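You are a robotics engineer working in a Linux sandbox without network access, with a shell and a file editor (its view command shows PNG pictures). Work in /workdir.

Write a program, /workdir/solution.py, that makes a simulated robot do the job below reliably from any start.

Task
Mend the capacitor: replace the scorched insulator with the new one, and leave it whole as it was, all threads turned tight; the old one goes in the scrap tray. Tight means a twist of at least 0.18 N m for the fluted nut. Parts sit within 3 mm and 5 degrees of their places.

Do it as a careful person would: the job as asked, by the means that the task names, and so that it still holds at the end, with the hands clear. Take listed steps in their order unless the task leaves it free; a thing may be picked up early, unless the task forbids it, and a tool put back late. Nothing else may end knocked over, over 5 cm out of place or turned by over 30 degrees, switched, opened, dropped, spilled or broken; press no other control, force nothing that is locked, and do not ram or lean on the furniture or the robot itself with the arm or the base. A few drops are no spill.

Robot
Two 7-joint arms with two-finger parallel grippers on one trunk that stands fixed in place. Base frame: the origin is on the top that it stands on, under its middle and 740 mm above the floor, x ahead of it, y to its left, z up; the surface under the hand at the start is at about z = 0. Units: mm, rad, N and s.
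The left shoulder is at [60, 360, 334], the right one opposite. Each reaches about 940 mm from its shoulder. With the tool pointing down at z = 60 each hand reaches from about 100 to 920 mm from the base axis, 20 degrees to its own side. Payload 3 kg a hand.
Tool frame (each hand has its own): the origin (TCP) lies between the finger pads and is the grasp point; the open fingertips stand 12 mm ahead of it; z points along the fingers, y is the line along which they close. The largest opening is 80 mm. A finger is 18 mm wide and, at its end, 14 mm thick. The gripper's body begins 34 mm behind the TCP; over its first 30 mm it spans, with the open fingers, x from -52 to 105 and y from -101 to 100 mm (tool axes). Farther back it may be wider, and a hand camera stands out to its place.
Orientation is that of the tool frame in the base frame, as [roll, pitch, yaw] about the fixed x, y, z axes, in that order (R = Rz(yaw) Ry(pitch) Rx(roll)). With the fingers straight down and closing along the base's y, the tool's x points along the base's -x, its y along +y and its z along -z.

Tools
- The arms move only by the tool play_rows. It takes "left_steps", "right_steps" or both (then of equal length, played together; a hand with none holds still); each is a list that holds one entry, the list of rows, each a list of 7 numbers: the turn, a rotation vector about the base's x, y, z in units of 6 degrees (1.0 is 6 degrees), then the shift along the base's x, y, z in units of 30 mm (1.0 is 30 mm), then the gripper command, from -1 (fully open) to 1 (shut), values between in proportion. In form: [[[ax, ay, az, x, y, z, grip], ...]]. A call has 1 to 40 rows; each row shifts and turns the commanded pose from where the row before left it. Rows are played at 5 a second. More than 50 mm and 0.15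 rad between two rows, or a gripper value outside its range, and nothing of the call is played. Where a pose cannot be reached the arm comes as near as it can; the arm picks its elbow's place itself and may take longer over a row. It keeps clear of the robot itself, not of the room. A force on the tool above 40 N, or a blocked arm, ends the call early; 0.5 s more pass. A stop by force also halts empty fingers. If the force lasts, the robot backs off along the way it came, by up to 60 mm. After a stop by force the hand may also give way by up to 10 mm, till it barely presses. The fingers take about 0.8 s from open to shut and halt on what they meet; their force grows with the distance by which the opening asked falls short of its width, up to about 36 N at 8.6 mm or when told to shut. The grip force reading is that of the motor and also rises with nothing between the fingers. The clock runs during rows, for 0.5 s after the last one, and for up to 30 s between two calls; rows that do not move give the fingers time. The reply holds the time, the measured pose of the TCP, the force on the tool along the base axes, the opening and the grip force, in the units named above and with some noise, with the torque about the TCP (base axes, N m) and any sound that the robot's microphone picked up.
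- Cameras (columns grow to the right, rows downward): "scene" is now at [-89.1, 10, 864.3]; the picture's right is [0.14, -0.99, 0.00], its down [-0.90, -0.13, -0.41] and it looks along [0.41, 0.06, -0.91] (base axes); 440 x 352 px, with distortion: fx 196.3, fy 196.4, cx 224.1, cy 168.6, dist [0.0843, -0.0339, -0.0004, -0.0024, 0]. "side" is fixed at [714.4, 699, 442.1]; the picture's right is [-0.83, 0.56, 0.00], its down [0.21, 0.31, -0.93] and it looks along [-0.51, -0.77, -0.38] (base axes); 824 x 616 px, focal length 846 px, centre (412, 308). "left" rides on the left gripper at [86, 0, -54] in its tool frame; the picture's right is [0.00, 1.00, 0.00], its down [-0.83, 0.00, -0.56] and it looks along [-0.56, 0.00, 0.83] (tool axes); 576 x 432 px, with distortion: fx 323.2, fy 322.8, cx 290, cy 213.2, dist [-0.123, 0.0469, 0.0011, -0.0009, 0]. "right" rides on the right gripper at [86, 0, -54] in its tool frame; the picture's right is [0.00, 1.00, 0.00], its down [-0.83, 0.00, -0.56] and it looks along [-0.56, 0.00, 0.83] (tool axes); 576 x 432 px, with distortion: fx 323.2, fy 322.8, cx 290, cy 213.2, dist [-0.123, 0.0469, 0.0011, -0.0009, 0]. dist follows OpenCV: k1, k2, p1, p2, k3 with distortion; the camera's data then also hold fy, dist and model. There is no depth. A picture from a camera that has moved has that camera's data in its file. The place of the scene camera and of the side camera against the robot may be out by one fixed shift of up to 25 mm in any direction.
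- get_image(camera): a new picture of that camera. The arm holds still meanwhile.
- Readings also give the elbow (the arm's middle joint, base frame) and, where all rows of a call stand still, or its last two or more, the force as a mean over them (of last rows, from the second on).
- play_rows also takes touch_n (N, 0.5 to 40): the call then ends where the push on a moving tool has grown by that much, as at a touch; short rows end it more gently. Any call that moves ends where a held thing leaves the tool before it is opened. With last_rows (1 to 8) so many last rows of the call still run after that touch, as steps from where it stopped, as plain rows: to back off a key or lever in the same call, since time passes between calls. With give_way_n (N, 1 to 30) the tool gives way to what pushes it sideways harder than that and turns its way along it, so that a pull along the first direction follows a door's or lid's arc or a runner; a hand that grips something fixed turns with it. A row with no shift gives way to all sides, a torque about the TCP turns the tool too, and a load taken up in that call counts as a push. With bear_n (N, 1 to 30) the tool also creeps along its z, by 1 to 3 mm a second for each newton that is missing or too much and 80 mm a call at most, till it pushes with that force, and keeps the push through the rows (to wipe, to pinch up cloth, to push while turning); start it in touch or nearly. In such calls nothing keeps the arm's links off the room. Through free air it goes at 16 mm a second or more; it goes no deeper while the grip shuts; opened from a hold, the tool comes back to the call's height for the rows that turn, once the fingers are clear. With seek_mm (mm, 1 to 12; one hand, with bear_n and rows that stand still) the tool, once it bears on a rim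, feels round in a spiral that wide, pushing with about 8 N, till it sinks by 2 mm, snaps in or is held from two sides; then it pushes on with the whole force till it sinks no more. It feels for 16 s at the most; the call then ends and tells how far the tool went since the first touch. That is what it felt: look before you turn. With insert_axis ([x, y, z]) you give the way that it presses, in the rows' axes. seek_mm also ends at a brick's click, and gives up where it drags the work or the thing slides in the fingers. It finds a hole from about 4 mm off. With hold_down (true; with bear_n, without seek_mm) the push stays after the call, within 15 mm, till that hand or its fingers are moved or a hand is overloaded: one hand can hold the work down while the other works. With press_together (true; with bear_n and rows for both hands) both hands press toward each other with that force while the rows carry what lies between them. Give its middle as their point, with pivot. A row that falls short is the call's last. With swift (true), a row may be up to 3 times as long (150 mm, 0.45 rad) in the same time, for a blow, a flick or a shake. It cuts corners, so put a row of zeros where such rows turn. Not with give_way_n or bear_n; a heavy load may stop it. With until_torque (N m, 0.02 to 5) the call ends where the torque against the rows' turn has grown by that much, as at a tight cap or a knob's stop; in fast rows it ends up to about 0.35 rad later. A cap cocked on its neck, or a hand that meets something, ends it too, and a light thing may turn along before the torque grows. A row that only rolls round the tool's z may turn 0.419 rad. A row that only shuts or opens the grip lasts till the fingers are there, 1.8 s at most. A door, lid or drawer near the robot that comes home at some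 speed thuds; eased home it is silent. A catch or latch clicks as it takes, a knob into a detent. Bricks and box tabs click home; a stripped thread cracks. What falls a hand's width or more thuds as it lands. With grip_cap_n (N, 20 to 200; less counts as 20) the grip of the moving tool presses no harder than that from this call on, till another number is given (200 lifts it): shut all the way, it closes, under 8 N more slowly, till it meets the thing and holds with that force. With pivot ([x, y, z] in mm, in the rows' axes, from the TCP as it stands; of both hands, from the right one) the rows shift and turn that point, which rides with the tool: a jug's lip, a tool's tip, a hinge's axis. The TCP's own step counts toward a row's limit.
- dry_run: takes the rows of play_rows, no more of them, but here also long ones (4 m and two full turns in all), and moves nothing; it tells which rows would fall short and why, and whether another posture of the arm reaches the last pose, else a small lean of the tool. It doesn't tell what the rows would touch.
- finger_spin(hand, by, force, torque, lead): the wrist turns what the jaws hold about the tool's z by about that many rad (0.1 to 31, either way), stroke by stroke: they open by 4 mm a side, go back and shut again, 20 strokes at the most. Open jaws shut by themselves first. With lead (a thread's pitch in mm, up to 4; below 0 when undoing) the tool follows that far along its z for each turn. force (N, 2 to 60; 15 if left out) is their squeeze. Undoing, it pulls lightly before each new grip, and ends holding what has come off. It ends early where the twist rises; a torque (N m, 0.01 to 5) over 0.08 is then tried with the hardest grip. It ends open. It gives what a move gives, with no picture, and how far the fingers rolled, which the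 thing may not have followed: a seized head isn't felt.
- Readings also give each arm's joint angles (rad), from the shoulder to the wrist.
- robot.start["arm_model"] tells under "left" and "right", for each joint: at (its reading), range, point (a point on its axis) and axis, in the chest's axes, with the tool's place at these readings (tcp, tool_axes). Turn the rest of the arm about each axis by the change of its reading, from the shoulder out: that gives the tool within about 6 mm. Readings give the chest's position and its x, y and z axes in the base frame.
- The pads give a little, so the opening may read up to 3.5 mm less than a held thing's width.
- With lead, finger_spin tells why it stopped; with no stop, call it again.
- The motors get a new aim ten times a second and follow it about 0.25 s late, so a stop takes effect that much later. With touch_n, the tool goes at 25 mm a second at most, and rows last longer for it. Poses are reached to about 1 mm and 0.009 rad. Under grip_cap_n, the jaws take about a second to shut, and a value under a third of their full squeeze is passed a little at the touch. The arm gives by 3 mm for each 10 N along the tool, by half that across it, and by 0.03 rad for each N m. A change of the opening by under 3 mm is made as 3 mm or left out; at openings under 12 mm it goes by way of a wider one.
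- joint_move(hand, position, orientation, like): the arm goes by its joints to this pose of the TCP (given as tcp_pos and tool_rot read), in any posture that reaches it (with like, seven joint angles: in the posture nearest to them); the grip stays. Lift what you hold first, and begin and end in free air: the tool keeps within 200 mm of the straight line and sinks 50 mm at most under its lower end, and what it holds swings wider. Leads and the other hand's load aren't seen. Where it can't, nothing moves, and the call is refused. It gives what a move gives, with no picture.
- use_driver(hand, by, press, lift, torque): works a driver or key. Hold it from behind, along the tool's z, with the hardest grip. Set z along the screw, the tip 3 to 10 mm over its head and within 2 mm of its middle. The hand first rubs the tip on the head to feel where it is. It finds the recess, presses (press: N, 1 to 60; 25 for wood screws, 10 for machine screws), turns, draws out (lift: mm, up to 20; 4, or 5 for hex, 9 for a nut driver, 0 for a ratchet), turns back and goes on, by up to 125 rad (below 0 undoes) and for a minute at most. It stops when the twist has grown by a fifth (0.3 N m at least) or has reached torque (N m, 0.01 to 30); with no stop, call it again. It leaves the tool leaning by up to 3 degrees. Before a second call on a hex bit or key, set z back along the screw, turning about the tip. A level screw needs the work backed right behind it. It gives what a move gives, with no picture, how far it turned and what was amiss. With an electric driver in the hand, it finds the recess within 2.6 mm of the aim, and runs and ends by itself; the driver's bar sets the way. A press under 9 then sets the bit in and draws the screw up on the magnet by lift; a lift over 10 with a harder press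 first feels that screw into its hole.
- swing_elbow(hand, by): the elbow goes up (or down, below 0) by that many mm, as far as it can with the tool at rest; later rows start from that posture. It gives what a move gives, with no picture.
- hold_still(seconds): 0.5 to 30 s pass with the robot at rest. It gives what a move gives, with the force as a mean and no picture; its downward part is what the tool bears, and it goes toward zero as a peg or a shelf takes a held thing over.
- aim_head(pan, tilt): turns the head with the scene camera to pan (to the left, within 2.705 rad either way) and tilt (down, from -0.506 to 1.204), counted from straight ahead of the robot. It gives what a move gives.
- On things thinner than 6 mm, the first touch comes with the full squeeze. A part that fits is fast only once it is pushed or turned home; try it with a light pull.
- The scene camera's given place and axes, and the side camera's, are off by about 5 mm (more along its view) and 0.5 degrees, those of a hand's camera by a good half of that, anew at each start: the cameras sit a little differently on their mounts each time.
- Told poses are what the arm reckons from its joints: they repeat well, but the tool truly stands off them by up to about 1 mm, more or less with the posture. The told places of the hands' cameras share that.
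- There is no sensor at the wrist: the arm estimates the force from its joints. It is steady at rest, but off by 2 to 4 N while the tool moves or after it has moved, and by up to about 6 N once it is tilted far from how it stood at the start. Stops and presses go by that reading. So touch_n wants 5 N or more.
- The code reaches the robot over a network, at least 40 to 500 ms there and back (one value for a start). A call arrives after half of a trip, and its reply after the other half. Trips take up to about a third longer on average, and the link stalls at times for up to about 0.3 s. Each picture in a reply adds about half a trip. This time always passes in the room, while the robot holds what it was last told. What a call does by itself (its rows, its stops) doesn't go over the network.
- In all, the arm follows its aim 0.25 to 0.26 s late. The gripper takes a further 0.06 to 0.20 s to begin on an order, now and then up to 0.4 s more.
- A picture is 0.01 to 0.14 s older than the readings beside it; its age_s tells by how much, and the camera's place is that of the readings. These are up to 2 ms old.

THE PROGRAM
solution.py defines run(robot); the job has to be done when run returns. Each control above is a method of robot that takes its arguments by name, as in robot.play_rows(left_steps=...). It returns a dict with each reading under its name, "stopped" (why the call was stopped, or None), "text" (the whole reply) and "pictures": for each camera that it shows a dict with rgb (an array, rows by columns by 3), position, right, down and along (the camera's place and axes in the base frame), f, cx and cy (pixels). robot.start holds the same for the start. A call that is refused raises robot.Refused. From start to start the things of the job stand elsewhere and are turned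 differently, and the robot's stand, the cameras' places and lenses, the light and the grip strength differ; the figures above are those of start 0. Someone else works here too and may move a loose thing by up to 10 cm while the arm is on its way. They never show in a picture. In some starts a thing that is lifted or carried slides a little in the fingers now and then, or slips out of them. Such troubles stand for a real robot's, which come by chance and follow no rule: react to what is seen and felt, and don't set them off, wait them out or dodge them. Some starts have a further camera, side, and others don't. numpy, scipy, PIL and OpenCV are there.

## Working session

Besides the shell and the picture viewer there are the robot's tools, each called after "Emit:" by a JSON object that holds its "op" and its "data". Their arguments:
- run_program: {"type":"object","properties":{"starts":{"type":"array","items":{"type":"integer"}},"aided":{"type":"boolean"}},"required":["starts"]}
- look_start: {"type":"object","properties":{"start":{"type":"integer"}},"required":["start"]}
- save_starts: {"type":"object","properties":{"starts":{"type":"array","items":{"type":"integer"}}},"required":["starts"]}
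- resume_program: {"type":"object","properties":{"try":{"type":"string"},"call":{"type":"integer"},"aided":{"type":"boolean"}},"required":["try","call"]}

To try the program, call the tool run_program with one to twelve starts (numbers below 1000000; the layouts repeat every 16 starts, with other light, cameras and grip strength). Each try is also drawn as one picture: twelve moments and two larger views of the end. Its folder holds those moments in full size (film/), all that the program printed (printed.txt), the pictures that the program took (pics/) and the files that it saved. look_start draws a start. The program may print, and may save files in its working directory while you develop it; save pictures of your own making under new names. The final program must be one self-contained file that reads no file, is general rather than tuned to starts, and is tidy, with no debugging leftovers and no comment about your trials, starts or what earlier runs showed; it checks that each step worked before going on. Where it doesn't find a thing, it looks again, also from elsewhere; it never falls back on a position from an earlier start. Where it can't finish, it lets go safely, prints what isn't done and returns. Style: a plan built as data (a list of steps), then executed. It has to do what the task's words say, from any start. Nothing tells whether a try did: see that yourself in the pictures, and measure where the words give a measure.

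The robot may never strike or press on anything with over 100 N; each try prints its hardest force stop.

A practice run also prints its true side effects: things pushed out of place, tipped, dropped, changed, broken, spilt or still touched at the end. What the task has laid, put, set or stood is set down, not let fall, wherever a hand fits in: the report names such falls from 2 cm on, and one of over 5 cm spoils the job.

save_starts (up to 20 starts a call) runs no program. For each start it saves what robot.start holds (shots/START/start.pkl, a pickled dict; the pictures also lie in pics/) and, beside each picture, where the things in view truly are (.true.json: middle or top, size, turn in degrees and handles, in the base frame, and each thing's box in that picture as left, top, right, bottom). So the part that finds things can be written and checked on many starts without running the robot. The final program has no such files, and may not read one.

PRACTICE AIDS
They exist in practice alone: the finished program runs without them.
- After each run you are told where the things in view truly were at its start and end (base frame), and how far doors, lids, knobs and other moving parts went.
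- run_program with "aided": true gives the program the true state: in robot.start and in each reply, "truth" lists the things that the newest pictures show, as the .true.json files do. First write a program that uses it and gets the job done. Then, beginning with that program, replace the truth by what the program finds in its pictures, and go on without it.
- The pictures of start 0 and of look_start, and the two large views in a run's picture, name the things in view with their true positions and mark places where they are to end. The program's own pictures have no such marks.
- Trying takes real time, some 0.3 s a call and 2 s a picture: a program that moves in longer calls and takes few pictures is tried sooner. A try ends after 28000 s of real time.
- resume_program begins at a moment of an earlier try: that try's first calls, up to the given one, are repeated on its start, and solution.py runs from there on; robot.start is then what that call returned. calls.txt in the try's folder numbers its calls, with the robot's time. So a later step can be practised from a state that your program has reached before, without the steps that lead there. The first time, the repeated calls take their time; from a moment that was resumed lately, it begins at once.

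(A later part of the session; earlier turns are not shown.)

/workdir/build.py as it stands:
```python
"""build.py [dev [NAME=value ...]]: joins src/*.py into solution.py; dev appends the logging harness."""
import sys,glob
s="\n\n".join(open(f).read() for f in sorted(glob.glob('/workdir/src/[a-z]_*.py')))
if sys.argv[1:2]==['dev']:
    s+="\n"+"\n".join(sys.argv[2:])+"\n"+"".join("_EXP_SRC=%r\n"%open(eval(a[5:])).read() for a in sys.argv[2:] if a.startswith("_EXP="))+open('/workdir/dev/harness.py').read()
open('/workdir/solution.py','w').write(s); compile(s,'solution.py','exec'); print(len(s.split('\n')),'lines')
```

```bash
cd /workdir; python3 build.py; awk 'length>120{print FILENAME": "FNR}' solution.py; grep -c "DEV HARNESS" solution.py; mkdir -p dev/v14; cp src/*.py dev/v14/; cp solution.py dev/final_051.py
```

```text
2085 lines
0
```

Emit:
{"op": "run_program", "data": {"starts": [512,513,514,515,516,517,518,519]}}

```text
start 512: the program ran to its end; ended at 1053 s after 667 calls; force stops 0; side effects: none; picture: runs/051_start512/film.png
truly, at the start (base frame, mm): capacitor chassis middle [302.0, 158.0, 46.0], turned -61.0 degrees; stand-off middle [278.0, 202.0, 28.0], turned -61.0 degrees; stand-off middle [326.0, 114.0, 28.0], turned -61.0 degrees; new insulator middle [202.0, -71.0, 25.0], turned -80.0 degrees; terminal plate middle [302.0, 158.0, 72.0], turned -61.0 degrees; clamp bridge middle [302.0, 158.0, 64.0], turned -61.0 degrees; fluted nut middle [278.0, 202.0, 76.0], turned -61.0 degrees; fluted nut middle [326.0, 114.0, 76.0], turned -61.0 degrees; scorched insulator middle [302.0, 158.0, 50.0], turned -61.0 degrees; scrap top [357.0, -118.0, 4.0], turned -91.0 degrees; leaflet middle [570.0, 94.0, 133.0],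 turned -85.0 degrees; plate rest middle [240.0, 400.0, 11.0], turned -90.0 degrees; scrap tray middle [357.0, -118.0, 18.0], turned -91.0 degrees; spares carton middle [650.0, 650.0, 85.0], turned -93.0 degrees
truly, at the end (base frame, mm): capacitor chassis middle [302.0, 157.0, 46.0], turned -62.0 degrees; stand-off middle [278.0, 201.0, 28.0], turned -62.0 degrees; stand-off middle [325.0, 113.0, 28.0], turned -62.0 degrees; new insulator middle [302.0, 158.0, 50.0], turned -62.0 degrees; terminal plate middle [301.0, 157.0, 72.0], turned -62.0 degrees; clamp bridge middle [302.0, 157.0, 64.0], turned -62.0 degrees; fluted nut middle [278.0, 201.0, 76.0], turned -16.0 degrees; fluted nut middle [325.0, 113.0, 76.0], turned -11.0 degrees; scorched insulator middle [357.0, -117.0, 7.0], turned -91.0 degrees; scrap top [357.0, -118.0, 4.0], turned -91.0 degrees; leaflet middle [570.0, 94.0, 133.0], turned -85.0 degrees; insulator rest middle [202.0, -71.0, 11.0], turned -80.0 degrees; scrap tray middle [357.0, -118.0, 18.0], turned -91.0 degrees; plate rest middle [240.0, 400.0, 11.0], turned -90.0 degrees
The capacitor is mended and the scorched insulator lies in the scrap tray.

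start 513: the program ran to its end; ended at 1152 s after 675 calls; force stops 0; side effects: none; picture: runs/051_start513/film.png
truly, at the start (base frame, mm): capacitor chassis middle [161.0, 142.0, 46.0], turned -156.0 degrees; stand-off middle [207.0, 162.0, 28.0], turned -156.0 degrees; stand-off middle [116.0, 121.0, 28.0], turned -156.0 degrees; lower plate middle [161.0, 142.0, 45.0], turned -156.0 degrees; new insulator middle [238.0, -97.0, 25.0], turned -111.0 degrees; terminal plate middle [161.0, 142.0, 72.0], turned -156.0 degrees; clamp bridge middle [161.0, 142.0, 64.0], turned -156.0 degrees; fluted nut middle [207.0, 162.0, 76.0], turned -156.0 degrees; fluted nut middle [116.0, 121.0, 76.0], turned -156.0 degrees; scorched insulator middle [161.0, 142.0, 50.0], turned -156.0 degrees; scrap top [400.0, -182.0, 4.0], turned -93.0 degrees; leaflet middle [584.0, 117.0, 133.0], turned -92.0 degrees; spares carton middle [650.0, 600.0, 85.0], turned -93.0 degrees; scrap tray middle [400.0, -182.0, 18.0], turned -93.0 degrees; insulator rest middle [238.0, -97.0, 11.0], turned -111.0 degrees; plate rest middle [240.0, 350.0, 11.0], turned -90.0 degrees
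truly, at the end (base frame, mm): capacitor chassis middle [162.0, 141.0, 46.0], turned -156.0 degrees; stand-off middle [207.0, 162.0, 28.0], turned -156.0 degrees; stand-off middle [116.0, 121.0, 28.0], turned -156.0 degrees; lower plate middle [161.0, 141.0, 45.0], turned -156.0 degrees; new insulator middle [161.0, 142.0, 50.0], turned -156.0 degrees; terminal plate middle [161.0, 141.0, 72.0], turned -156.0 degrees; clamp bridge middle [161.0, 142.0, 64.0], turned -156.0 degrees; fluted nut middle [207.0, 162.0, 76.0], turned -92.0 degrees; fluted nut middle [116.0, 120.0, 76.0], turned -169.0 degrees; scorched insulator middle [400.0, -186.0, 7.0], turned 87.0 degrees; scrap top [400.0, -182.0, 4.0], turned -93.0 degrees; plate rest middle [240.0, 350.0, 11.0], turned -90.0 degrees; insulator rest middle [238.0, -97.0, 11.0], turned -111.0 degrees
The capacitor is mended and the scorched insulator lies in the scrap tray.

start 514: the program ran to its end; ended at 1137 s after 643 calls; force stops 0; side effects: none; picture: runs/051_start514/film.png
truly, at the start (base frame, mm): capacitor chassis middle [275.0, 159.0, 46.0], turned -32.0 degrees; stand-off middle [232.0, 185.0, 28.0], turned -32.0 degrees; stand-off middle [317.0, 133.0, 28.0], turned -32.0 degrees; lower plate middle [275.0, 159.0, 45.0], turned -32.0 degrees; new insulator middle [133.0, -87.0, 25.0], turned -75.0 degrees; terminal plate middle [275.0, 159.0, 72.0], turned -32.0 degrees; clamp bridge middle [275.0, 159.0, 64.0], turned -32.0 degrees; fluted nut middle [232.0, 185.0, 76.0], turned -32.0 degrees; fluted nut middle [317.0, 133.0, 76.0], turned -32.0 degrees; scorched insulator middle [275.0, 159.0, 50.0], turned -32.0 degrees; scrap top [314.0, -101.0, 4.0], turned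 -113.0 degrees; leaflet middle [585.0, 149.0, 133.0], turned -103.0 degrees; scrap tray middle [314.0, -101.0, 18.0], turned -113.0 degrees; spares carton middle [650.0, 650.0, 85.0], turned -93.0 degrees; plate rest middle [240.0, 400.0, 11.0], turned -90.0 degrees
truly, at the end (base frame, mm): capacitor chassis middle [275.0, 158.0, 46.0], turned -31.0 degrees; stand-off middle [232.0, 184.0, 28.0], turned -31.0 degrees; stand-off middle [317.0, 132.0, 28.0], turned -31.0 degrees; lower plate middle [274.0, 158.0, 45.0], turned -31.0 degrees; new insulator middle [275.0, 158.0, 50.0], turned -31.0 degrees; terminal plate middle [275.0, 158.0, 72.0], turned -31.0 degrees; clamp bridge middle [275.0, 158.0, 64.0], turned -31.0 degrees; fluted nut middle [232.0, 184.0, 76.0], turned 55.0 degrees; fluted nut middle [317.0, 132.0, 76.0], turned 65.0 degrees; scorched insulator middle [316.0, -100.0, 7.0], turned -113.0 degrees; scrap top [315.0, -101.0, 4.0], turned -113.0 degrees; leaflet middle [585.0, 149.0, 133.0], turned -103.0 degrees; scrap tray middle [315.0, -101.0, 18.0], turned -113.0 degrees; plate rest middle [240.0, 400.0, 11.0], turned -90.0 degrees; insulator rest middle [133.0, -87.0, 11.0], turned -75.0 degrees
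The capacitor is mended and the scorched insulator lies in the scrap tray.

start 515: the program ran to its end; ended at 916 s after 688 calls; force stops 0; side effects: none; picture: runs/051_start515/film.png
truly, at the start (base frame, mm): capacitor chassis middle [182.0, 147.0, 46.0], turned -83.0 degrees; stand-off middle [176.0, 196.0, 28.0], turned -83.0 degrees; stand-off middle [188.0, 97.0, 28.0], turned -83.0 degrees; new insulator middle [192.0, -78.0, 25.0], turned -68.0 degrees; terminal plate middle [182.0, 147.0, 72.0], turned -83.0 degrees; clamp bridge middle [182.0, 147.0, 64.0], turned -83.0 degrees; fluted nut middle [176.0, 196.0, 76.0], turned -83.0 degrees; fluted nut middle [188.0, 97.0, 76.0], turned -83.0 degrees; scorched insulator middle [182.0, 147.0, 50.0], turned -83.0 degrees; scrap top [366.0, -123.0, 4.0], turned -87.0 degrees; spares carton middle [650.0, 650.0, 85.0], turned -93.0 degrees; leaflet middle [466.0, 252.0, 133.0], turned -80.0 degrees; scrap tray middle [366.0, -123.0, 18.0], turned -87.0 degrees; plate rest middle [240.0, 400.0, 11.0], turned -90.0 degrees
truly, at the end (base frame, mm): capacitor chassis middle [186.0, 144.0, 46.0], turned -83.0 degrees; stand-off middle [180.0, 194.0, 28.0], turned -83.0 degrees; stand-off middle [192.0, 95.0, 28.0], turned -83.0 degrees; new insulator middle [185.0, 145.0, 50.0], turned -83.0 degrees; terminal plate middle [186.0, 144.0, 72.0], turned -83.0 degrees; clamp bridge middle [187.0, 144.0, 64.0], turned -83.0 degrees; fluted nut middle [180.0, 194.0, 76.0], turned -144.0 degrees; fluted nut middle [192.0, 95.0, 76.0], turned -67.0 degrees; scorched insulator middle [369.0, -122.0, 7.0], turned -88.0 degrees; scrap top [368.0, -123.0, 4.0], turned -87.0 degrees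; insulator rest middle [192.0, -78.0, 11.0], turned -68.0 degrees; leaflet middle [466.0, 252.0, 133.0], turned -80.0 degrees; scrap tray middle [368.0, -123.0, 18.0], turned -87.0 degrees; plate rest middle [240.0, 400.0, 11.0], turned -90.0 degrees
The capacitor is mended and the scorched insulator lies in the scrap tray.

start 516: the program ran to its end; ended at 1065 s after 679 calls; force stops 0; side effects: none; picture: runs/051_start516/film.png
truly, at the start (base frame, mm): capacitor chassis middle [276.0, 180.0, 46.0], turned -72.0 degrees; new insulator middle [243.0, -64.0, 25.0], turned -107.0 degrees; terminal plate middle [276.0, 180.0, 72.0], turned -72.0 degrees; clamp bridge middle [276.0, 180.0, 64.0], turned -72.0 degrees; fluted nut middle [260.0, 228.0, 76.0], turned -72.0 degrees; fluted nut middle [291.0, 133.0, 76.0], turned -72.0 degrees; scorched insulator middle [276.0, 180.0, 50.0], turned -72.0 degrees; scrap top [430.0, -145.0, 4.0], turned -82.0 degrees; leaflet middle [545.0, 242.0, 133.0], turned -79.0 degrees; spares carton middle [650.0, 650.0, 85.0], turned -93.0 degrees; plate rest middle [240.0, 400.0, 11.0], turned -90.0 degrees; scrap tray middle [430.0, -145.0, 18.0], turned -82.0 degrees
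truly, at the end (base frame, mm): capacitor chassis middle [276.0, 180.0, 46.0], turned -72.0 degrees; new insulator middle [276.0, 181.0, 50.0], turned -72.0 degrees; terminal plate middle [276.0, 180.0, 72.0], turned -72.0 degrees; clamp bridge middle [275.0, 179.0, 64.0], turned -72.0 degrees; fluted nut middle [260.0, 228.0, 76.0], turned -126.0 degrees; fluted nut middle [291.0, 133.0, 76.0], turned -39.0 degrees; scorched insulator middle [434.0, -140.0, 7.0], turned -82.0 degrees; scrap top [435.0, -144.0, 4.0], turned -81.0 degrees; leaflet middle [545.0, 242.0, 133.0], turned -79.0 degrees; insulator rest middle [243.0, -64.0, 11.0], turned -107.0 degrees; plate rest middle [240.0, 400.0, 11.0], turned -90.0 degrees
The capacitor is mended and the scorched insulator lies in the scrap tray.

start 517: the program ran to its end; ended at 1132 s after 696 calls; force stops 0; side effects: none; picture: runs/051_start517/film.png
truly, at the start (base frame, mm): capacitor chassis middle [191.0, 124.0, 46.0], turned -88.0 degrees; stand-off middle [192.0, 74.0, 28.0], turned -88.0 degrees; new insulator middle [250.0, -95.0, 25.0], turned -102.0 degrees; terminal plate middle [191.0, 124.0, 72.0], turned -88.0 degrees; clamp bridge middle [191.0, 124.0, 64.0], turned -88.0 degrees; fluted nut middle [189.0, 173.0, 76.0], turned -88.0 degrees; fluted nut middle [192.0, 74.0, 76.0], turned -88.0 degrees; scorched insulator middle [191.0, 124.0, 50.0], turned -88.0 degrees; scrap top [475.0, -114.0, 4.0], turned -93.0 degrees; leaflet middle [447.0, 254.0, 133.0], turned -88.0 degrees; scrap tray middle [475.0, -114.0, 18.0], turned -93.0 degrees; plate rest middle [240.0, 400.0, 11.0], turned -90.0 degrees; spares carton middle [650.0, 650.0, 85.0], turned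 -93.0 degrees
truly, at the end (base frame, mm): capacitor chassis middle [190.0, 123.0, 46.0], turned -89.0 degrees; stand-off middle [191.0, 73.0, 28.0], turned -89.0 degrees; new insulator middle [190.0, 123.0, 50.0], turned -89.0 degrees; terminal plate middle [190.0, 123.0, 72.0], turned -89.0 degrees; clamp bridge middle [190.0, 123.0, 64.0], turned -89.0 degrees; fluted nut middle [189.0, 173.0, 76.0], turned 128.0 degrees; fluted nut middle [191.0, 73.0, 76.0], turned -137.0 degrees; scorched insulator middle [480.0, -113.0, 7.0], turned -93.0 degrees; scrap top [479.0, -113.0, 4.0], turned -93.0 degrees; insulator rest middle [249.0, -95.0, 11.0], turned -102.0 degrees; leaflet middle [447.0, 254.0, 133.0], turned -88.0 degrees
The capacitor is mended and the scorched insulator lies in the scrap tray.

start 518: the program ran to its end; ended at 1024 s after 691 calls; force stops 0; side effects: none; picture: runs/051_start518/film.png
truly, at the start (base frame, mm): capacitor chassis middle [223.0, 245.0, 46.0], turned -70.0 degrees; stand-off middle [206.0, 291.0, 28.0], turned -70.0 degrees; stand-off middle [241.0, 198.0, 28.0], turned -70.0 degrees; lower plate middle [223.0, 245.0, 45.0], turned -70.0 degrees; new insulator middle [251.0, -47.0, 25.0], turned -92.0 degrees; terminal plate middle [223.0, 245.0, 72.0], turned -70.0 degrees; clamp bridge middle [223.0, 245.0, 64.0], turned -70.0 degrees; fluted nut middle [206.0, 291.0, 76.0], turned -70.0 degrees; fluted nut middle [241.0, 198.0, 76.0], turned -70.0 degrees; scorched insulator middle [223.0, 245.0, 50.0], turned -70.0 degrees; scrap top [433.0, -38.0, 4.0], turned -70.0 degrees; scrap tray middle [433.0, -38.0, 18.0], turned -70.0 degrees; insulator rest middle [251.0, -47.0,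 11.0], turned -92.0 degrees; leaflet middle [510.0, 359.0, 133.0], turned -95.0 degrees; plate rest middle [240.0, 500.0, 11.0], turned -90.0 degrees; spares carton middle [650.0, 750.0, 85.0], turned -93.0 degrees
truly, at the end (base frame, mm): capacitor chassis middle [226.0, 240.0, 46.0], turned -70.0 degrees; stand-off middle [208.0, 287.0, 28.0], turned -70.0 degrees; stand-off middle [243.0, 193.0, 28.0], turned -70.0 degrees; lower plate middle [225.0, 240.0, 45.0], turned -70.0 degrees; new insulator middle [225.0, 241.0, 50.0], turned -70.0 degrees; terminal plate middle [225.0, 240.0, 72.0], turned -70.0 degrees; clamp bridge middle [226.0, 240.0, 64.0], turned -70.0 degrees; fluted nut middle [208.0, 287.0, 76.0], turned -33.0 degrees; fluted nut middle [243.0, 193.0, 76.0], turned -16.0 degrees; scorched insulator middle [433.0, -37.0, 7.0], turned -69.0 degrees; leaflet middle [510.0, 359.0, 133.0], turned -95.0 degrees; insulator rest middle [251.0, -47.0, 11.0], turned -92.0 degrees; plate rest middle [240.0, 500.0, 11.0], turned -90.0 degrees; scrap tray middle [433.0, -37.0, 18.0], turned -70.0 degrees
The capacitor is mended and the scorched insulator lies in the scrap tray.

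start 519: the program ran to its end; ended at 1170 s after 691 calls; force stops 0; side effects: none; picture: runs/051_start519/film.png
truly, at the start (base frame, mm): capacitor chassis middle [173.0, 149.0, 46.0], turned -78.0 degrees; stand-off middle [162.0, 198.0, 28.0], turned -78.0 degrees; stand-off middle [183.0, 100.0, 28.0], turned -78.0 degrees; lower plate middle [173.0, 149.0, 45.0], turned -78.0 degrees; new insulator middle [344.0, -193.0, 25.0], turned -62.0 degrees; terminal plate middle [173.0, 149.0, 72.0], turned -78.0 degrees; clamp bridge middle [173.0, 149.0, 64.0], turned -78.0 degrees; fluted nut middle [162.0, 198.0, 76.0], turned -78.0 degrees; fluted nut middle [183.0, 100.0, 76.0], turned -78.0 degrees; scorched insulator middle [173.0, 149.0, 50.0], turned -78.0 degrees; scrap top [359.0, 50.0, 4.0], turned -86.0 degrees; leaflet middle [574.0, 105.0, 133.0], turned -95.0 degrees; scrap tray middle [359.0, 50.0, 18.0], turned -86.0 degrees; spares carton middle [650.0, 600.0, 85.0], turned -93.0 degrees; insulator rest middle [344.0, -193.0, 11.0], turned -62.0 degrees; plate rest middle [240.0, 350.0, 11.0], turned -90.0 degrees
truly, at the end (base frame, mm): capacitor chassis middle [179.0, 146.0, 46.0], turned -79.0 degrees; stand-off middle [169.0, 195.0, 28.0], turned -79.0 degrees; stand-off middle [188.0, 96.0, 28.0], turned -79.0 degrees; lower plate middle [178.0, 146.0, 45.0], turned -79.0 degrees; new insulator middle [179.0, 147.0, 50.0], turned -79.0 degrees; terminal plate middle [178.0, 146.0, 72.0], turned -79.0 degrees; clamp bridge middle [178.0, 146.0, 64.0], turned -79.0 degrees; fluted nut middle [169.0, 195.0, 76.0], turned -58.0 degrees; fluted nut middle [188.0, 96.0, 76.0], turned -49.0 degrees; scorched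 insulator middle [361.0, 52.0, 7.0], turned -86.0 degrees; scrap top [361.0, 50.0, 4.0], turned -86.0 degrees; scrap tray middle [361.0, 50.0, 18.0], turned -86.0 degrees; plate rest middle [240.0, 350.0, 11.0], turned -90.0 degrees
The capacitor is mended and the scorched insulator lies in the scrap tray.
```

```bash
cd /workdir && cmp solution.py dev/final_051.py && echo same && wc -l solution.py && ls
```

```text
same
2084 solution.py
build.py
dev
pics
runs
shots
solution.py
src
start0
```

Emit:
{"op": "run_program", "data": {"starts": [520,521,522,523,524,525,526,527]}}

```text
start 520: the program ran to its end; ended at 1098 s after 706 calls; force stops 0; side effects: none; picture: runs/052_start520/film.png
truly, at the start (base frame, mm): capacitor chassis middle [283.0, 87.0, 46.0], turned -67.0 degrees; stand-off middle [264.0, 133.0, 28.0], turned -67.0 degrees; stand-off middle [302.0, 41.0, 28.0], turned -67.0 degrees; new insulator middle [110.0, -142.0, 25.0], turned -111.0 degrees; terminal plate middle [283.0, 87.0, 72.0], turned -67.0 degrees; clamp bridge middle [283.0, 87.0, 64.0], turned -67.0 degrees; fluted nut middle [264.0, 133.0, 76.0], turned -67.0 degrees; fluted nut middle [302.0, 41.0, 76.0], turned -67.0 degrees; scorched insulator middle [283.0, 87.0, 50.0], turned -67.0 degrees; scrap top [397.0, -231.0, 4.0], turned -109.0 degrees; leaflet middle [532.0, 149.0, 133.0], turned -91.0 degrees; scrap tray middle [397.0, -231.0, 18.0], turned -109.0 degrees; spares carton middle [650.0, 550.0, 85.0], turned -93.0 degrees
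truly, at the end (base frame, mm): capacitor chassis middle [282.0, 85.0, 46.0], turned -68.0 degrees; stand-off middle [263.0, 132.0, 28.0], turned -68.0 degrees; stand-off middle [301.0, 39.0, 28.0], turned -68.0 degrees; new insulator middle [282.0, 86.0, 50.0], turned -68.0 degrees; terminal plate middle [282.0, 85.0, 72.0], turned -68.0 degrees; clamp bridge middle [281.0, 86.0, 64.0], turned -68.0 degrees; fluted nut middle [263.0, 132.0, 76.0], turned -56.0 degrees; fluted nut middle [301.0, 39.0, 76.0], turned 10.0 degrees; scorched insulator middle [398.0, -230.0, 7.0], turned -108.0 degrees; scrap top [398.0, -232.0, 4.0], turned -109.0 degrees; leaflet middle [532.0, 149.0, 133.0], turned -91.0 degrees; plate rest middle [240.0, 300.0, 11.0], turned -90.0 degrees; insulator rest middle [110.0, -142.0, 11.0], turned -111.0 degrees; scrap tray middle [398.0, -232.0, 18.0], turned -109.0 degrees
The capacitor is mended and the scorched insulator lies in the scrap tray.

start 521: the program ran to its end; ended at 1225 s after 700 calls; force stops 0; side effects: none; picture: runs/052_start521/film.png
truly, at the start (base frame, mm): capacitor chassis middle [148.0, 126.0, 46.0], turned -75.0 degrees; stand-off middle [136.0, 175.0, 28.0], turned -75.0 degrees; stand-off middle [161.0, 78.0, 28.0], turned -75.0 degrees; new insulator middle [251.0, -116.0, 25.0], turned -92.0 degrees; terminal plate middle [148.0, 126.0, 72.0], turned -75.0 degrees; clamp bridge middle [148.0, 126.0, 64.0], turned -75.0 degrees; fluted nut middle [136.0, 175.0, 76.0], turned -75.0 degrees; fluted nut middle [161.0, 78.0, 76.0], turned -75.0 degrees; scorched insulator middle [148.0, 126.0, 50.0], turned -75.0 degrees; scrap top [396.0, -150.0, 4.0], turned -105.0 degrees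; leaflet middle [551.0, 228.0, 133.0], turned -92.0 degrees; scrap tray middle [396.0, -150.0, 18.0], turned -105.0 degrees; plate rest middle [240.0, 400.0, 11.0], turned -90.0 degrees; insulator rest middle [251.0, -116.0, 11.0], turned -92.0 degrees
truly, at the end (base frame, mm): capacitor chassis middle [147.0, 104.0, 46.0], turned -75.0 degrees; stand-off middle [134.0, 153.0, 28.0], turned -75.0 degrees; stand-off middle [159.0, 56.0, 28.0], turned -75.0 degrees; new insulator middle [147.0, 105.0, 50.0], turned -76.0 degrees; terminal plate middle [147.0, 105.0, 72.0], turned -76.0 degrees; clamp bridge middle [147.0, 104.0, 64.0], turned -76.0 degrees; fluted nut middle [134.0, 153.0, 76.0], turned -98.0 degrees; fluted nut middle [160.0, 56.0, 76.0], turned -43.0 degrees; scorched insulator middle [398.0, -149.0, 7.0], turned -105.0 degrees; scrap top [398.0, -151.0, 4.0], turned -105.0 degrees; insulator rest middle [251.0, -116.0, 11.0], turned -92.0 degrees
The capacitor is mended and the scorched insulator lies in the scrap tray.

start 522: the program ran to its end; ended at 1301 s after 758 calls; force stops 0; side effects: none; picture: runs/052_start522/film.png
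truly, at the start (base frame, mm): capacitor chassis middle [225.0, 221.0, 46.0], turned -90.0 degrees; stand-off middle [225.0, 271.0, 28.0], turned -90.0 degrees; stand-off middle [224.0, 171.0, 28.0], turned -90.0 degrees; new insulator middle [125.0, -9.0, 25.0], turned -82.0 degrees; terminal plate middle [225.0, 221.0, 72.0], turned -90.0 degrees; clamp bridge middle [225.0, 221.0, 64.0], turned -90.0 degrees; fluted nut middle [225.0, 271.0, 76.0], turned -90.0 degrees; fluted nut middle [224.0, 171.0, 76.0], turned -90.0 degrees; scorched insulator middle [225.0, 221.0, 50.0], turned -90.0 degrees; scrap top [386.0, 3.0, 4.0], turned -95.0 degrees; plate rest middle [240.0, 500.0, 11.0], turned -90.0 degrees; leaflet middle [569.0, 211.0, 133.0], turned -92.0 degrees; scrap tray middle [386.0, 3.0, 18.0], turned -95.0 degrees; spares carton middle [650.0, 750.0, 85.0], turned -93.0 degrees
truly, at the end (base frame, mm): capacitor chassis middle [228.0, 219.0, 46.0], turned -90.0 degrees; stand-off middle [228.0, 269.0, 28.0], turned -90.0 degrees; stand-off middle [228.0, 169.0, 28.0], turned -90.0 degrees; new insulator middle [227.0, 219.0, 50.0], turned -90.0 degrees; terminal plate middle [227.0, 219.0, 72.0], turned 90.0 degrees; clamp bridge middle [227.0, 219.0, 64.0], turned -90.0 degrees; fluted nut middle [228.0, 269.0, 76.0], turned -46.0 degrees; fluted nut middle [228.0, 169.0, 76.0], turned -38.0 degrees; scorched insulator middle [387.0, 4.0, 7.0], turned -95.0 degrees; scrap top [387.0, 4.0, 4.0], turned -94.0 degrees; insulator rest middle [125.0, -9.0, 11.0], turned -82.0 degrees; scrap tray middle [387.0, 4.0, 18.0], turned -94.0 degrees; leaflet middle [569.0, 211.0, 133.0], turned -92.0 degrees
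put on terminal plate: the terminal plate slipped out of the fingers
The capacitor is mended and the scorched insulator lies in the scrap tray.

start 523: the program ran to its end; ended at 1138 s after 745 calls; force stops 0; side effects: none; picture: runs/052_start523/film.png
truly, at the start (base frame, mm): capacitor chassis middle [233.0, 265.0, 46.0], turned -109.0 degrees; stand-off middle [250.0, 312.0, 28.0], turned -109.0 degrees; stand-off middle [217.0, 218.0, 28.0], turned -109.0 degrees; new insulator middle [154.0, -14.0, 25.0], turned -87.0 degrees; terminal plate middle [233.0, 265.0, 72.0], turned -109.0 degrees; clamp bridge middle [233.0, 265.0, 64.0], turned -109.0 degrees; fluted nut middle [250.0, 312.0, 76.0], turned -109.0 degrees; fluted nut middle [217.0, 218.0, 76.0], turned -109.0 degrees; scorched insulator middle [233.0, 265.0, 50.0], turned -109.0 degrees; scrap top [299.0, -68.0, 4.0], turned -107.0 degrees; leaflet middle [577.0, 166.0, 133.0], turned -80.0 degrees; plate rest middle [240.0, 500.0, 11.0], turned -90.0 degrees; scrap tray middle [299.0, -68.0, 18.0], turned -107.0 degrees; insulator rest middle [154.0, -14.0, 11.0], turned -87.0 degrees
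truly, at the end (base frame, mm): capacitor chassis middle [258.0, 255.0, 46.0], turned -110.0 degrees; stand-off middle [275.0, 302.0, 28.0], turned -110.0 degrees; stand-off middle [241.0, 208.0, 28.0], turned -110.0 degrees; new insulator middle [259.0, 255.0, 50.0], turned -110.0 degrees; terminal plate middle [258.0, 255.0, 72.0], turned -110.0 degrees; clamp bridge middle [258.0, 255.0, 64.0], turned -110.0 degrees; fluted nut middle [275.0, 302.0, 76.0], turned 147.0 degrees; fluted nut middle [241.0, 208.0, 76.0], turned -116.0 degrees; scorched insulator middle [299.0, -66.0, 7.0], turned -108.0 degrees; scrap top [299.0, -68.0, 4.0], turned -107.0 degrees; leaflet middle [577.0, 166.0, 133.0], turned -80.0 degrees; insulator rest middle [155.0, -14.0, 11.0], turned -87.0 degrees; plate rest middle [240.0, 500.0, 11.0], turned -90.0 degrees; scrap tray middle [299.0, -68.0, 18.0], turned -107.0 degrees
put on clamp bridge: the clamp bridge slipped out of the fingers
The capacitor is mended and the scorched insulator lies in the scrap tray.

start 524: the program ran to its end; ended at 1036 s after 707 calls; force stops 0; side effects: none; picture: runs/052_start524/film.png
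truly, at the start (base frame, mm): capacitor chassis middle [218.0, 224.0, 46.0], turned -102.0 degrees; stand-off middle [229.0, 273.0, 28.0], turned -102.0 degrees; stand-off middle [207.0, 175.0, 28.0], turned -102.0 degrees; new insulator middle [253.0, -39.0, 25.0], turned -85.0 degrees; terminal plate middle [218.0, 224.0, 72.0], turned -102.0 degrees; clamp bridge middle [218.0, 224.0, 64.0], turned -102.0 degrees; fluted nut middle [229.0, 273.0, 76.0], turned -102.0 degrees; fluted nut middle [207.0, 175.0, 76.0], turned -102.0 degrees; scorched insulator middle [218.0, 224.0, 50.0], turned -102.0 degrees; scrap top [370.0, -70.0, 4.0], turned -90.0 degrees; leaflet middle [567.0, 106.0, 133.0], turned -81.0 degrees; plate rest middle [240.0, 450.0, 11.0], turned -90.0 degrees; spares carton middle [650.0, 700.0, 85.0], turned -93.0 degrees; scrap tray middle [370.0, -70.0, 18.0], turned -90.0 degrees
truly, at the end (base frame, mm): capacitor chassis middle [221.0, 219.0, 46.0], turned -101.0 degrees; stand-off middle [231.0, 269.0, 28.0], turned -101.0 degrees; stand-off middle [211.0, 170.0, 28.0], turned -101.0 degrees; new insulator middle [220.0, 219.0, 50.0], turned -101.0 degrees; terminal plate middle [221.0, 219.0, 72.0], turned -102.0 degrees; clamp bridge middle [220.0, 219.0, 64.0], turned -101.0 degrees; fluted nut middle [231.0, 268.0, 76.0], turned -52.0 degrees; fluted nut middle [212.0, 170.0, 76.0], turned -83.0 degrees; scorched insulator middle [371.0, -69.0, 7.0], turned -90.0 degrees; scrap top [370.0, -70.0, 4.0], turned -90.0 degrees; insulator rest middle [253.0, -39.0, 11.0], turned -85.0 degrees; plate rest middle [240.0, 450.0, 11.0], turned -90.0 degrees; leaflet middle [567.0, 106.0, 133.0], turned -81.0 degrees; scrap tray middle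 [370.0, -70.0, 18.0], turned -90.0 degrees
put on terminal plate: the right arm was stopped: out of reach
The capacitor is mended and the scorched insulator lies in the scrap tray.

start 525: the program ran to its end; ended at 1277 s after 694 calls; force stops 0; side effects: none; picture: runs/052_start525/film.png
truly, at the start (base frame, mm): capacitor chassis middle [300.0, 152.0, 46.0], turned -109.0 degrees; stand-off middle [316.0, 199.0, 28.0], turned -109.0 degrees; stand-off middle [283.0, 105.0, 28.0], turned -109.0 degrees; new insulator middle [235.0, -82.0, 25.0], turned -90.0 degrees; terminal plate middle [300.0, 152.0, 72.0], turned -109.0 degrees; clamp bridge middle [300.0, 152.0, 64.0], turned -109.0 degrees; fluted nut middle [316.0, 199.0, 76.0], turned -109.0 degrees; fluted nut middle [283.0, 105.0, 76.0], turned -109.0 degrees; scorched insulator middle [300.0, 152.0, 50.0], turned -109.0 degrees; scrap top [383.0, -166.0, 4.0], turned -104.0 degrees; leaflet middle [578.0, 207.0, 133.0], turned -95.0 degrees; scrap tray middle [383.0, -166.0, 18.0], turned -104.0 degrees; spares carton middle [650.0, 650.0, 85.0], turned -93.0 degrees; insulator rest middle [235.0, -82.0, 11.0], turned -90.0 degrees
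truly, at the end (base frame, mm): capacitor chassis middle [300.0, 151.0, 46.0], turned -109.0 degrees; stand-off middle [316.0, 198.0, 28.0], turned -109.0 degrees; stand-off middle [283.0, 104.0, 28.0], turned -109.0 degrees; new insulator middle [299.0, 151.0, 50.0], turned -109.0 degrees; terminal plate middle [300.0, 152.0, 72.0], turned -110.0 degrees; clamp bridge middle [300.0, 152.0, 64.0], turned -110.0 degrees; fluted nut middle [317.0, 198.0, 76.0], turned -71.0 degrees; fluted nut middle [284.0, 104.0, 76.0], turned -16.0 degrees; scorched insulator middle [384.0, -165.0, 7.0], turned -104.0 degrees; scrap top [383.0, -165.0, 4.0], turned -104.0 degrees; insulator rest middle [235.0, -82.0, 11.0], turned -90.0 degrees; leaflet middle [578.0, 207.0, 133.0], turned -95.0 degrees; plate rest middle [240.0, 400.0, 11.0], turned -90.0 degrees; scrap tray middle [383.0, -165.0, 18.0], turned -104.0 degrees
The capacitor is mended and the scorched insulator lies in the scrap tray.

start 526: the program ran to its end; ended at 1011 s after 677 calls; force stops 0; side effects: none; picture: runs/052_start526/film.png
truly, at the start (base frame, mm): capacitor chassis middle [280.0, 273.0, 46.0], turned -148.0 degrees; stand-off middle [323.0, 299.0, 28.0], turned -148.0 degrees; stand-off middle [238.0, 247.0, 28.0], turned -148.0 degrees; new insulator middle [228.0, -48.0, 25.0], turned -86.0 degrees; terminal plate middle [280.0, 273.0, 72.0], turned -148.0 degrees; clamp bridge middle [280.0, 273.0, 64.0], turned -148.0 degrees; fluted nut middle [323.0, 299.0, 76.0], turned -148.0 degrees; fluted nut middle [238.0, 247.0, 76.0], turned -148.0 degrees; scorched insulator middle [280.0, 273.0, 50.0], turned -148.0 degrees; scrap top [374.0, -69.0, 4.0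], turned -89.0 degrees; leaflet middle [562.0, 250.0, 133.0], turned -92.0 degrees; plate rest middle [240.0, 500.0, 11.0], turned -90.0 degrees; scrap tray middle [374.0, -69.0, 18.0], turned -89.0 degrees
truly, at the end (base frame, mm): capacitor chassis middle [289.0, 273.0, 46.0], turned -148.0 degrees; stand-off middle [331.0, 299.0, 28.0], turned -148.0 degrees; stand-off middle [246.0, 247.0, 28.0], turned -148.0 degrees; new insulator middle [289.0, 274.0, 50.0], turned -148.0 degrees; terminal plate middle [289.0, 274.0, 72.0], turned -148.0 degrees; clamp bridge middle [289.0, 275.0, 64.0], turned -148.0 degrees; fluted nut middle [331.0, 299.0, 76.0], turned 171.0 degrees; fluted nut middle [246.0, 247.0, 76.0], turned 145.0 degrees; scorched insulator middle [375.0, -68.0, 7.0], turned -88.0 degrees; scrap top [375.0, -69.0, 4.0], turned -89.0 degrees; leaflet middle [562.0, 250.0, 133.0], turned -92.0 degrees; plate rest middle [240.0, 500.0, 11.0], turned -90.0 degrees; insulator rest middle [228.0, -48.0, 11.0], turned -86.0 degrees
The capacitor is mended and the scorched insulator lies in the scrap tray.

start 527: the program ran to its end; ended at 1162 s after 695 calls; force stops 0; side effects: none; picture: runs/052_start527/film.png
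truly, at the start (base frame, mm): capacitor chassis middle [121.0, 203.0, 46.0], turned -158.0 degrees; stand-off middle [167.0, 222.0, 28.0], turned -158.0 degrees; stand-off middle [75.0, 184.0, 28.0], turned -158.0 degrees; new insulator middle [174.0, -77.0, 25.0], turned -79.0 degrees; terminal plate middle [121.0, 203.0, 72.0], turned -158.0 degrees; clamp bridge middle [121.0, 203.0, 64.0], turned -158.0 degrees; fluted nut middle [167.0, 222.0, 76.0], turned -158.0 degrees; fluted nut middle [75.0, 184.0, 76.0], turned -158.0 degrees; scorched insulator middle [121.0, 203.0, 50.0], turned -158.0 degrees; scrap top [325.0, -104.0, 4.0], turned -103.0 degrees; leaflet middle [511.0, 267.0, 133.0], turned -87.0 degrees; spares carton middle [600.0, 700.0, 85.0], turned -93.0 degrees; plate rest middle [190.0, 450.0, 11.0], turned -90.0 degrees; scrap tray middle [325.0, -104.0, 18.0], turned -103.0 degrees
truly, at the end (base frame, mm): capacitor chassis middle [124.0, 197.0, 46.0], turned -160.0 degrees; stand-off middle [171.0, 214.0, 28.0], turned -160.0 degrees; stand-off middle [77.0, 180.0, 28.0], turned -160.0 degrees; new insulator middle [123.0, 197.0, 50.0], turned -160.0 degrees; terminal plate middle [123.0, 198.0, 72.0], turned -160.0 degrees; clamp bridge middle [123.0, 198.0, 64.0], turned -160.0 degrees; fluted nut middle [171.0, 214.0, 76.0], turned -125.0 degrees; fluted nut middle [77.0, 180.0, 76.0], turned -127.0 degrees; scorched insulator middle [322.0, -106.0, 7.0], turned 77.0 degrees; scrap top [324.0, -104.0, 4.0], turned -103.0 degrees; insulator rest middle [174.0, -77.0, 11.0], turned -79.0 degrees; leaflet middle [511.0, 267.0, 133.0], turned -87.0 degrees; plate rest middle [190.0, 450.0, 11.0], turned -90.0 degrees; scrap tray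 middle [324.0, -104.0, 18.0], turned -103.0 degrees
The capacitor is mended and the scorched insulator lies in the scrap tray.
```

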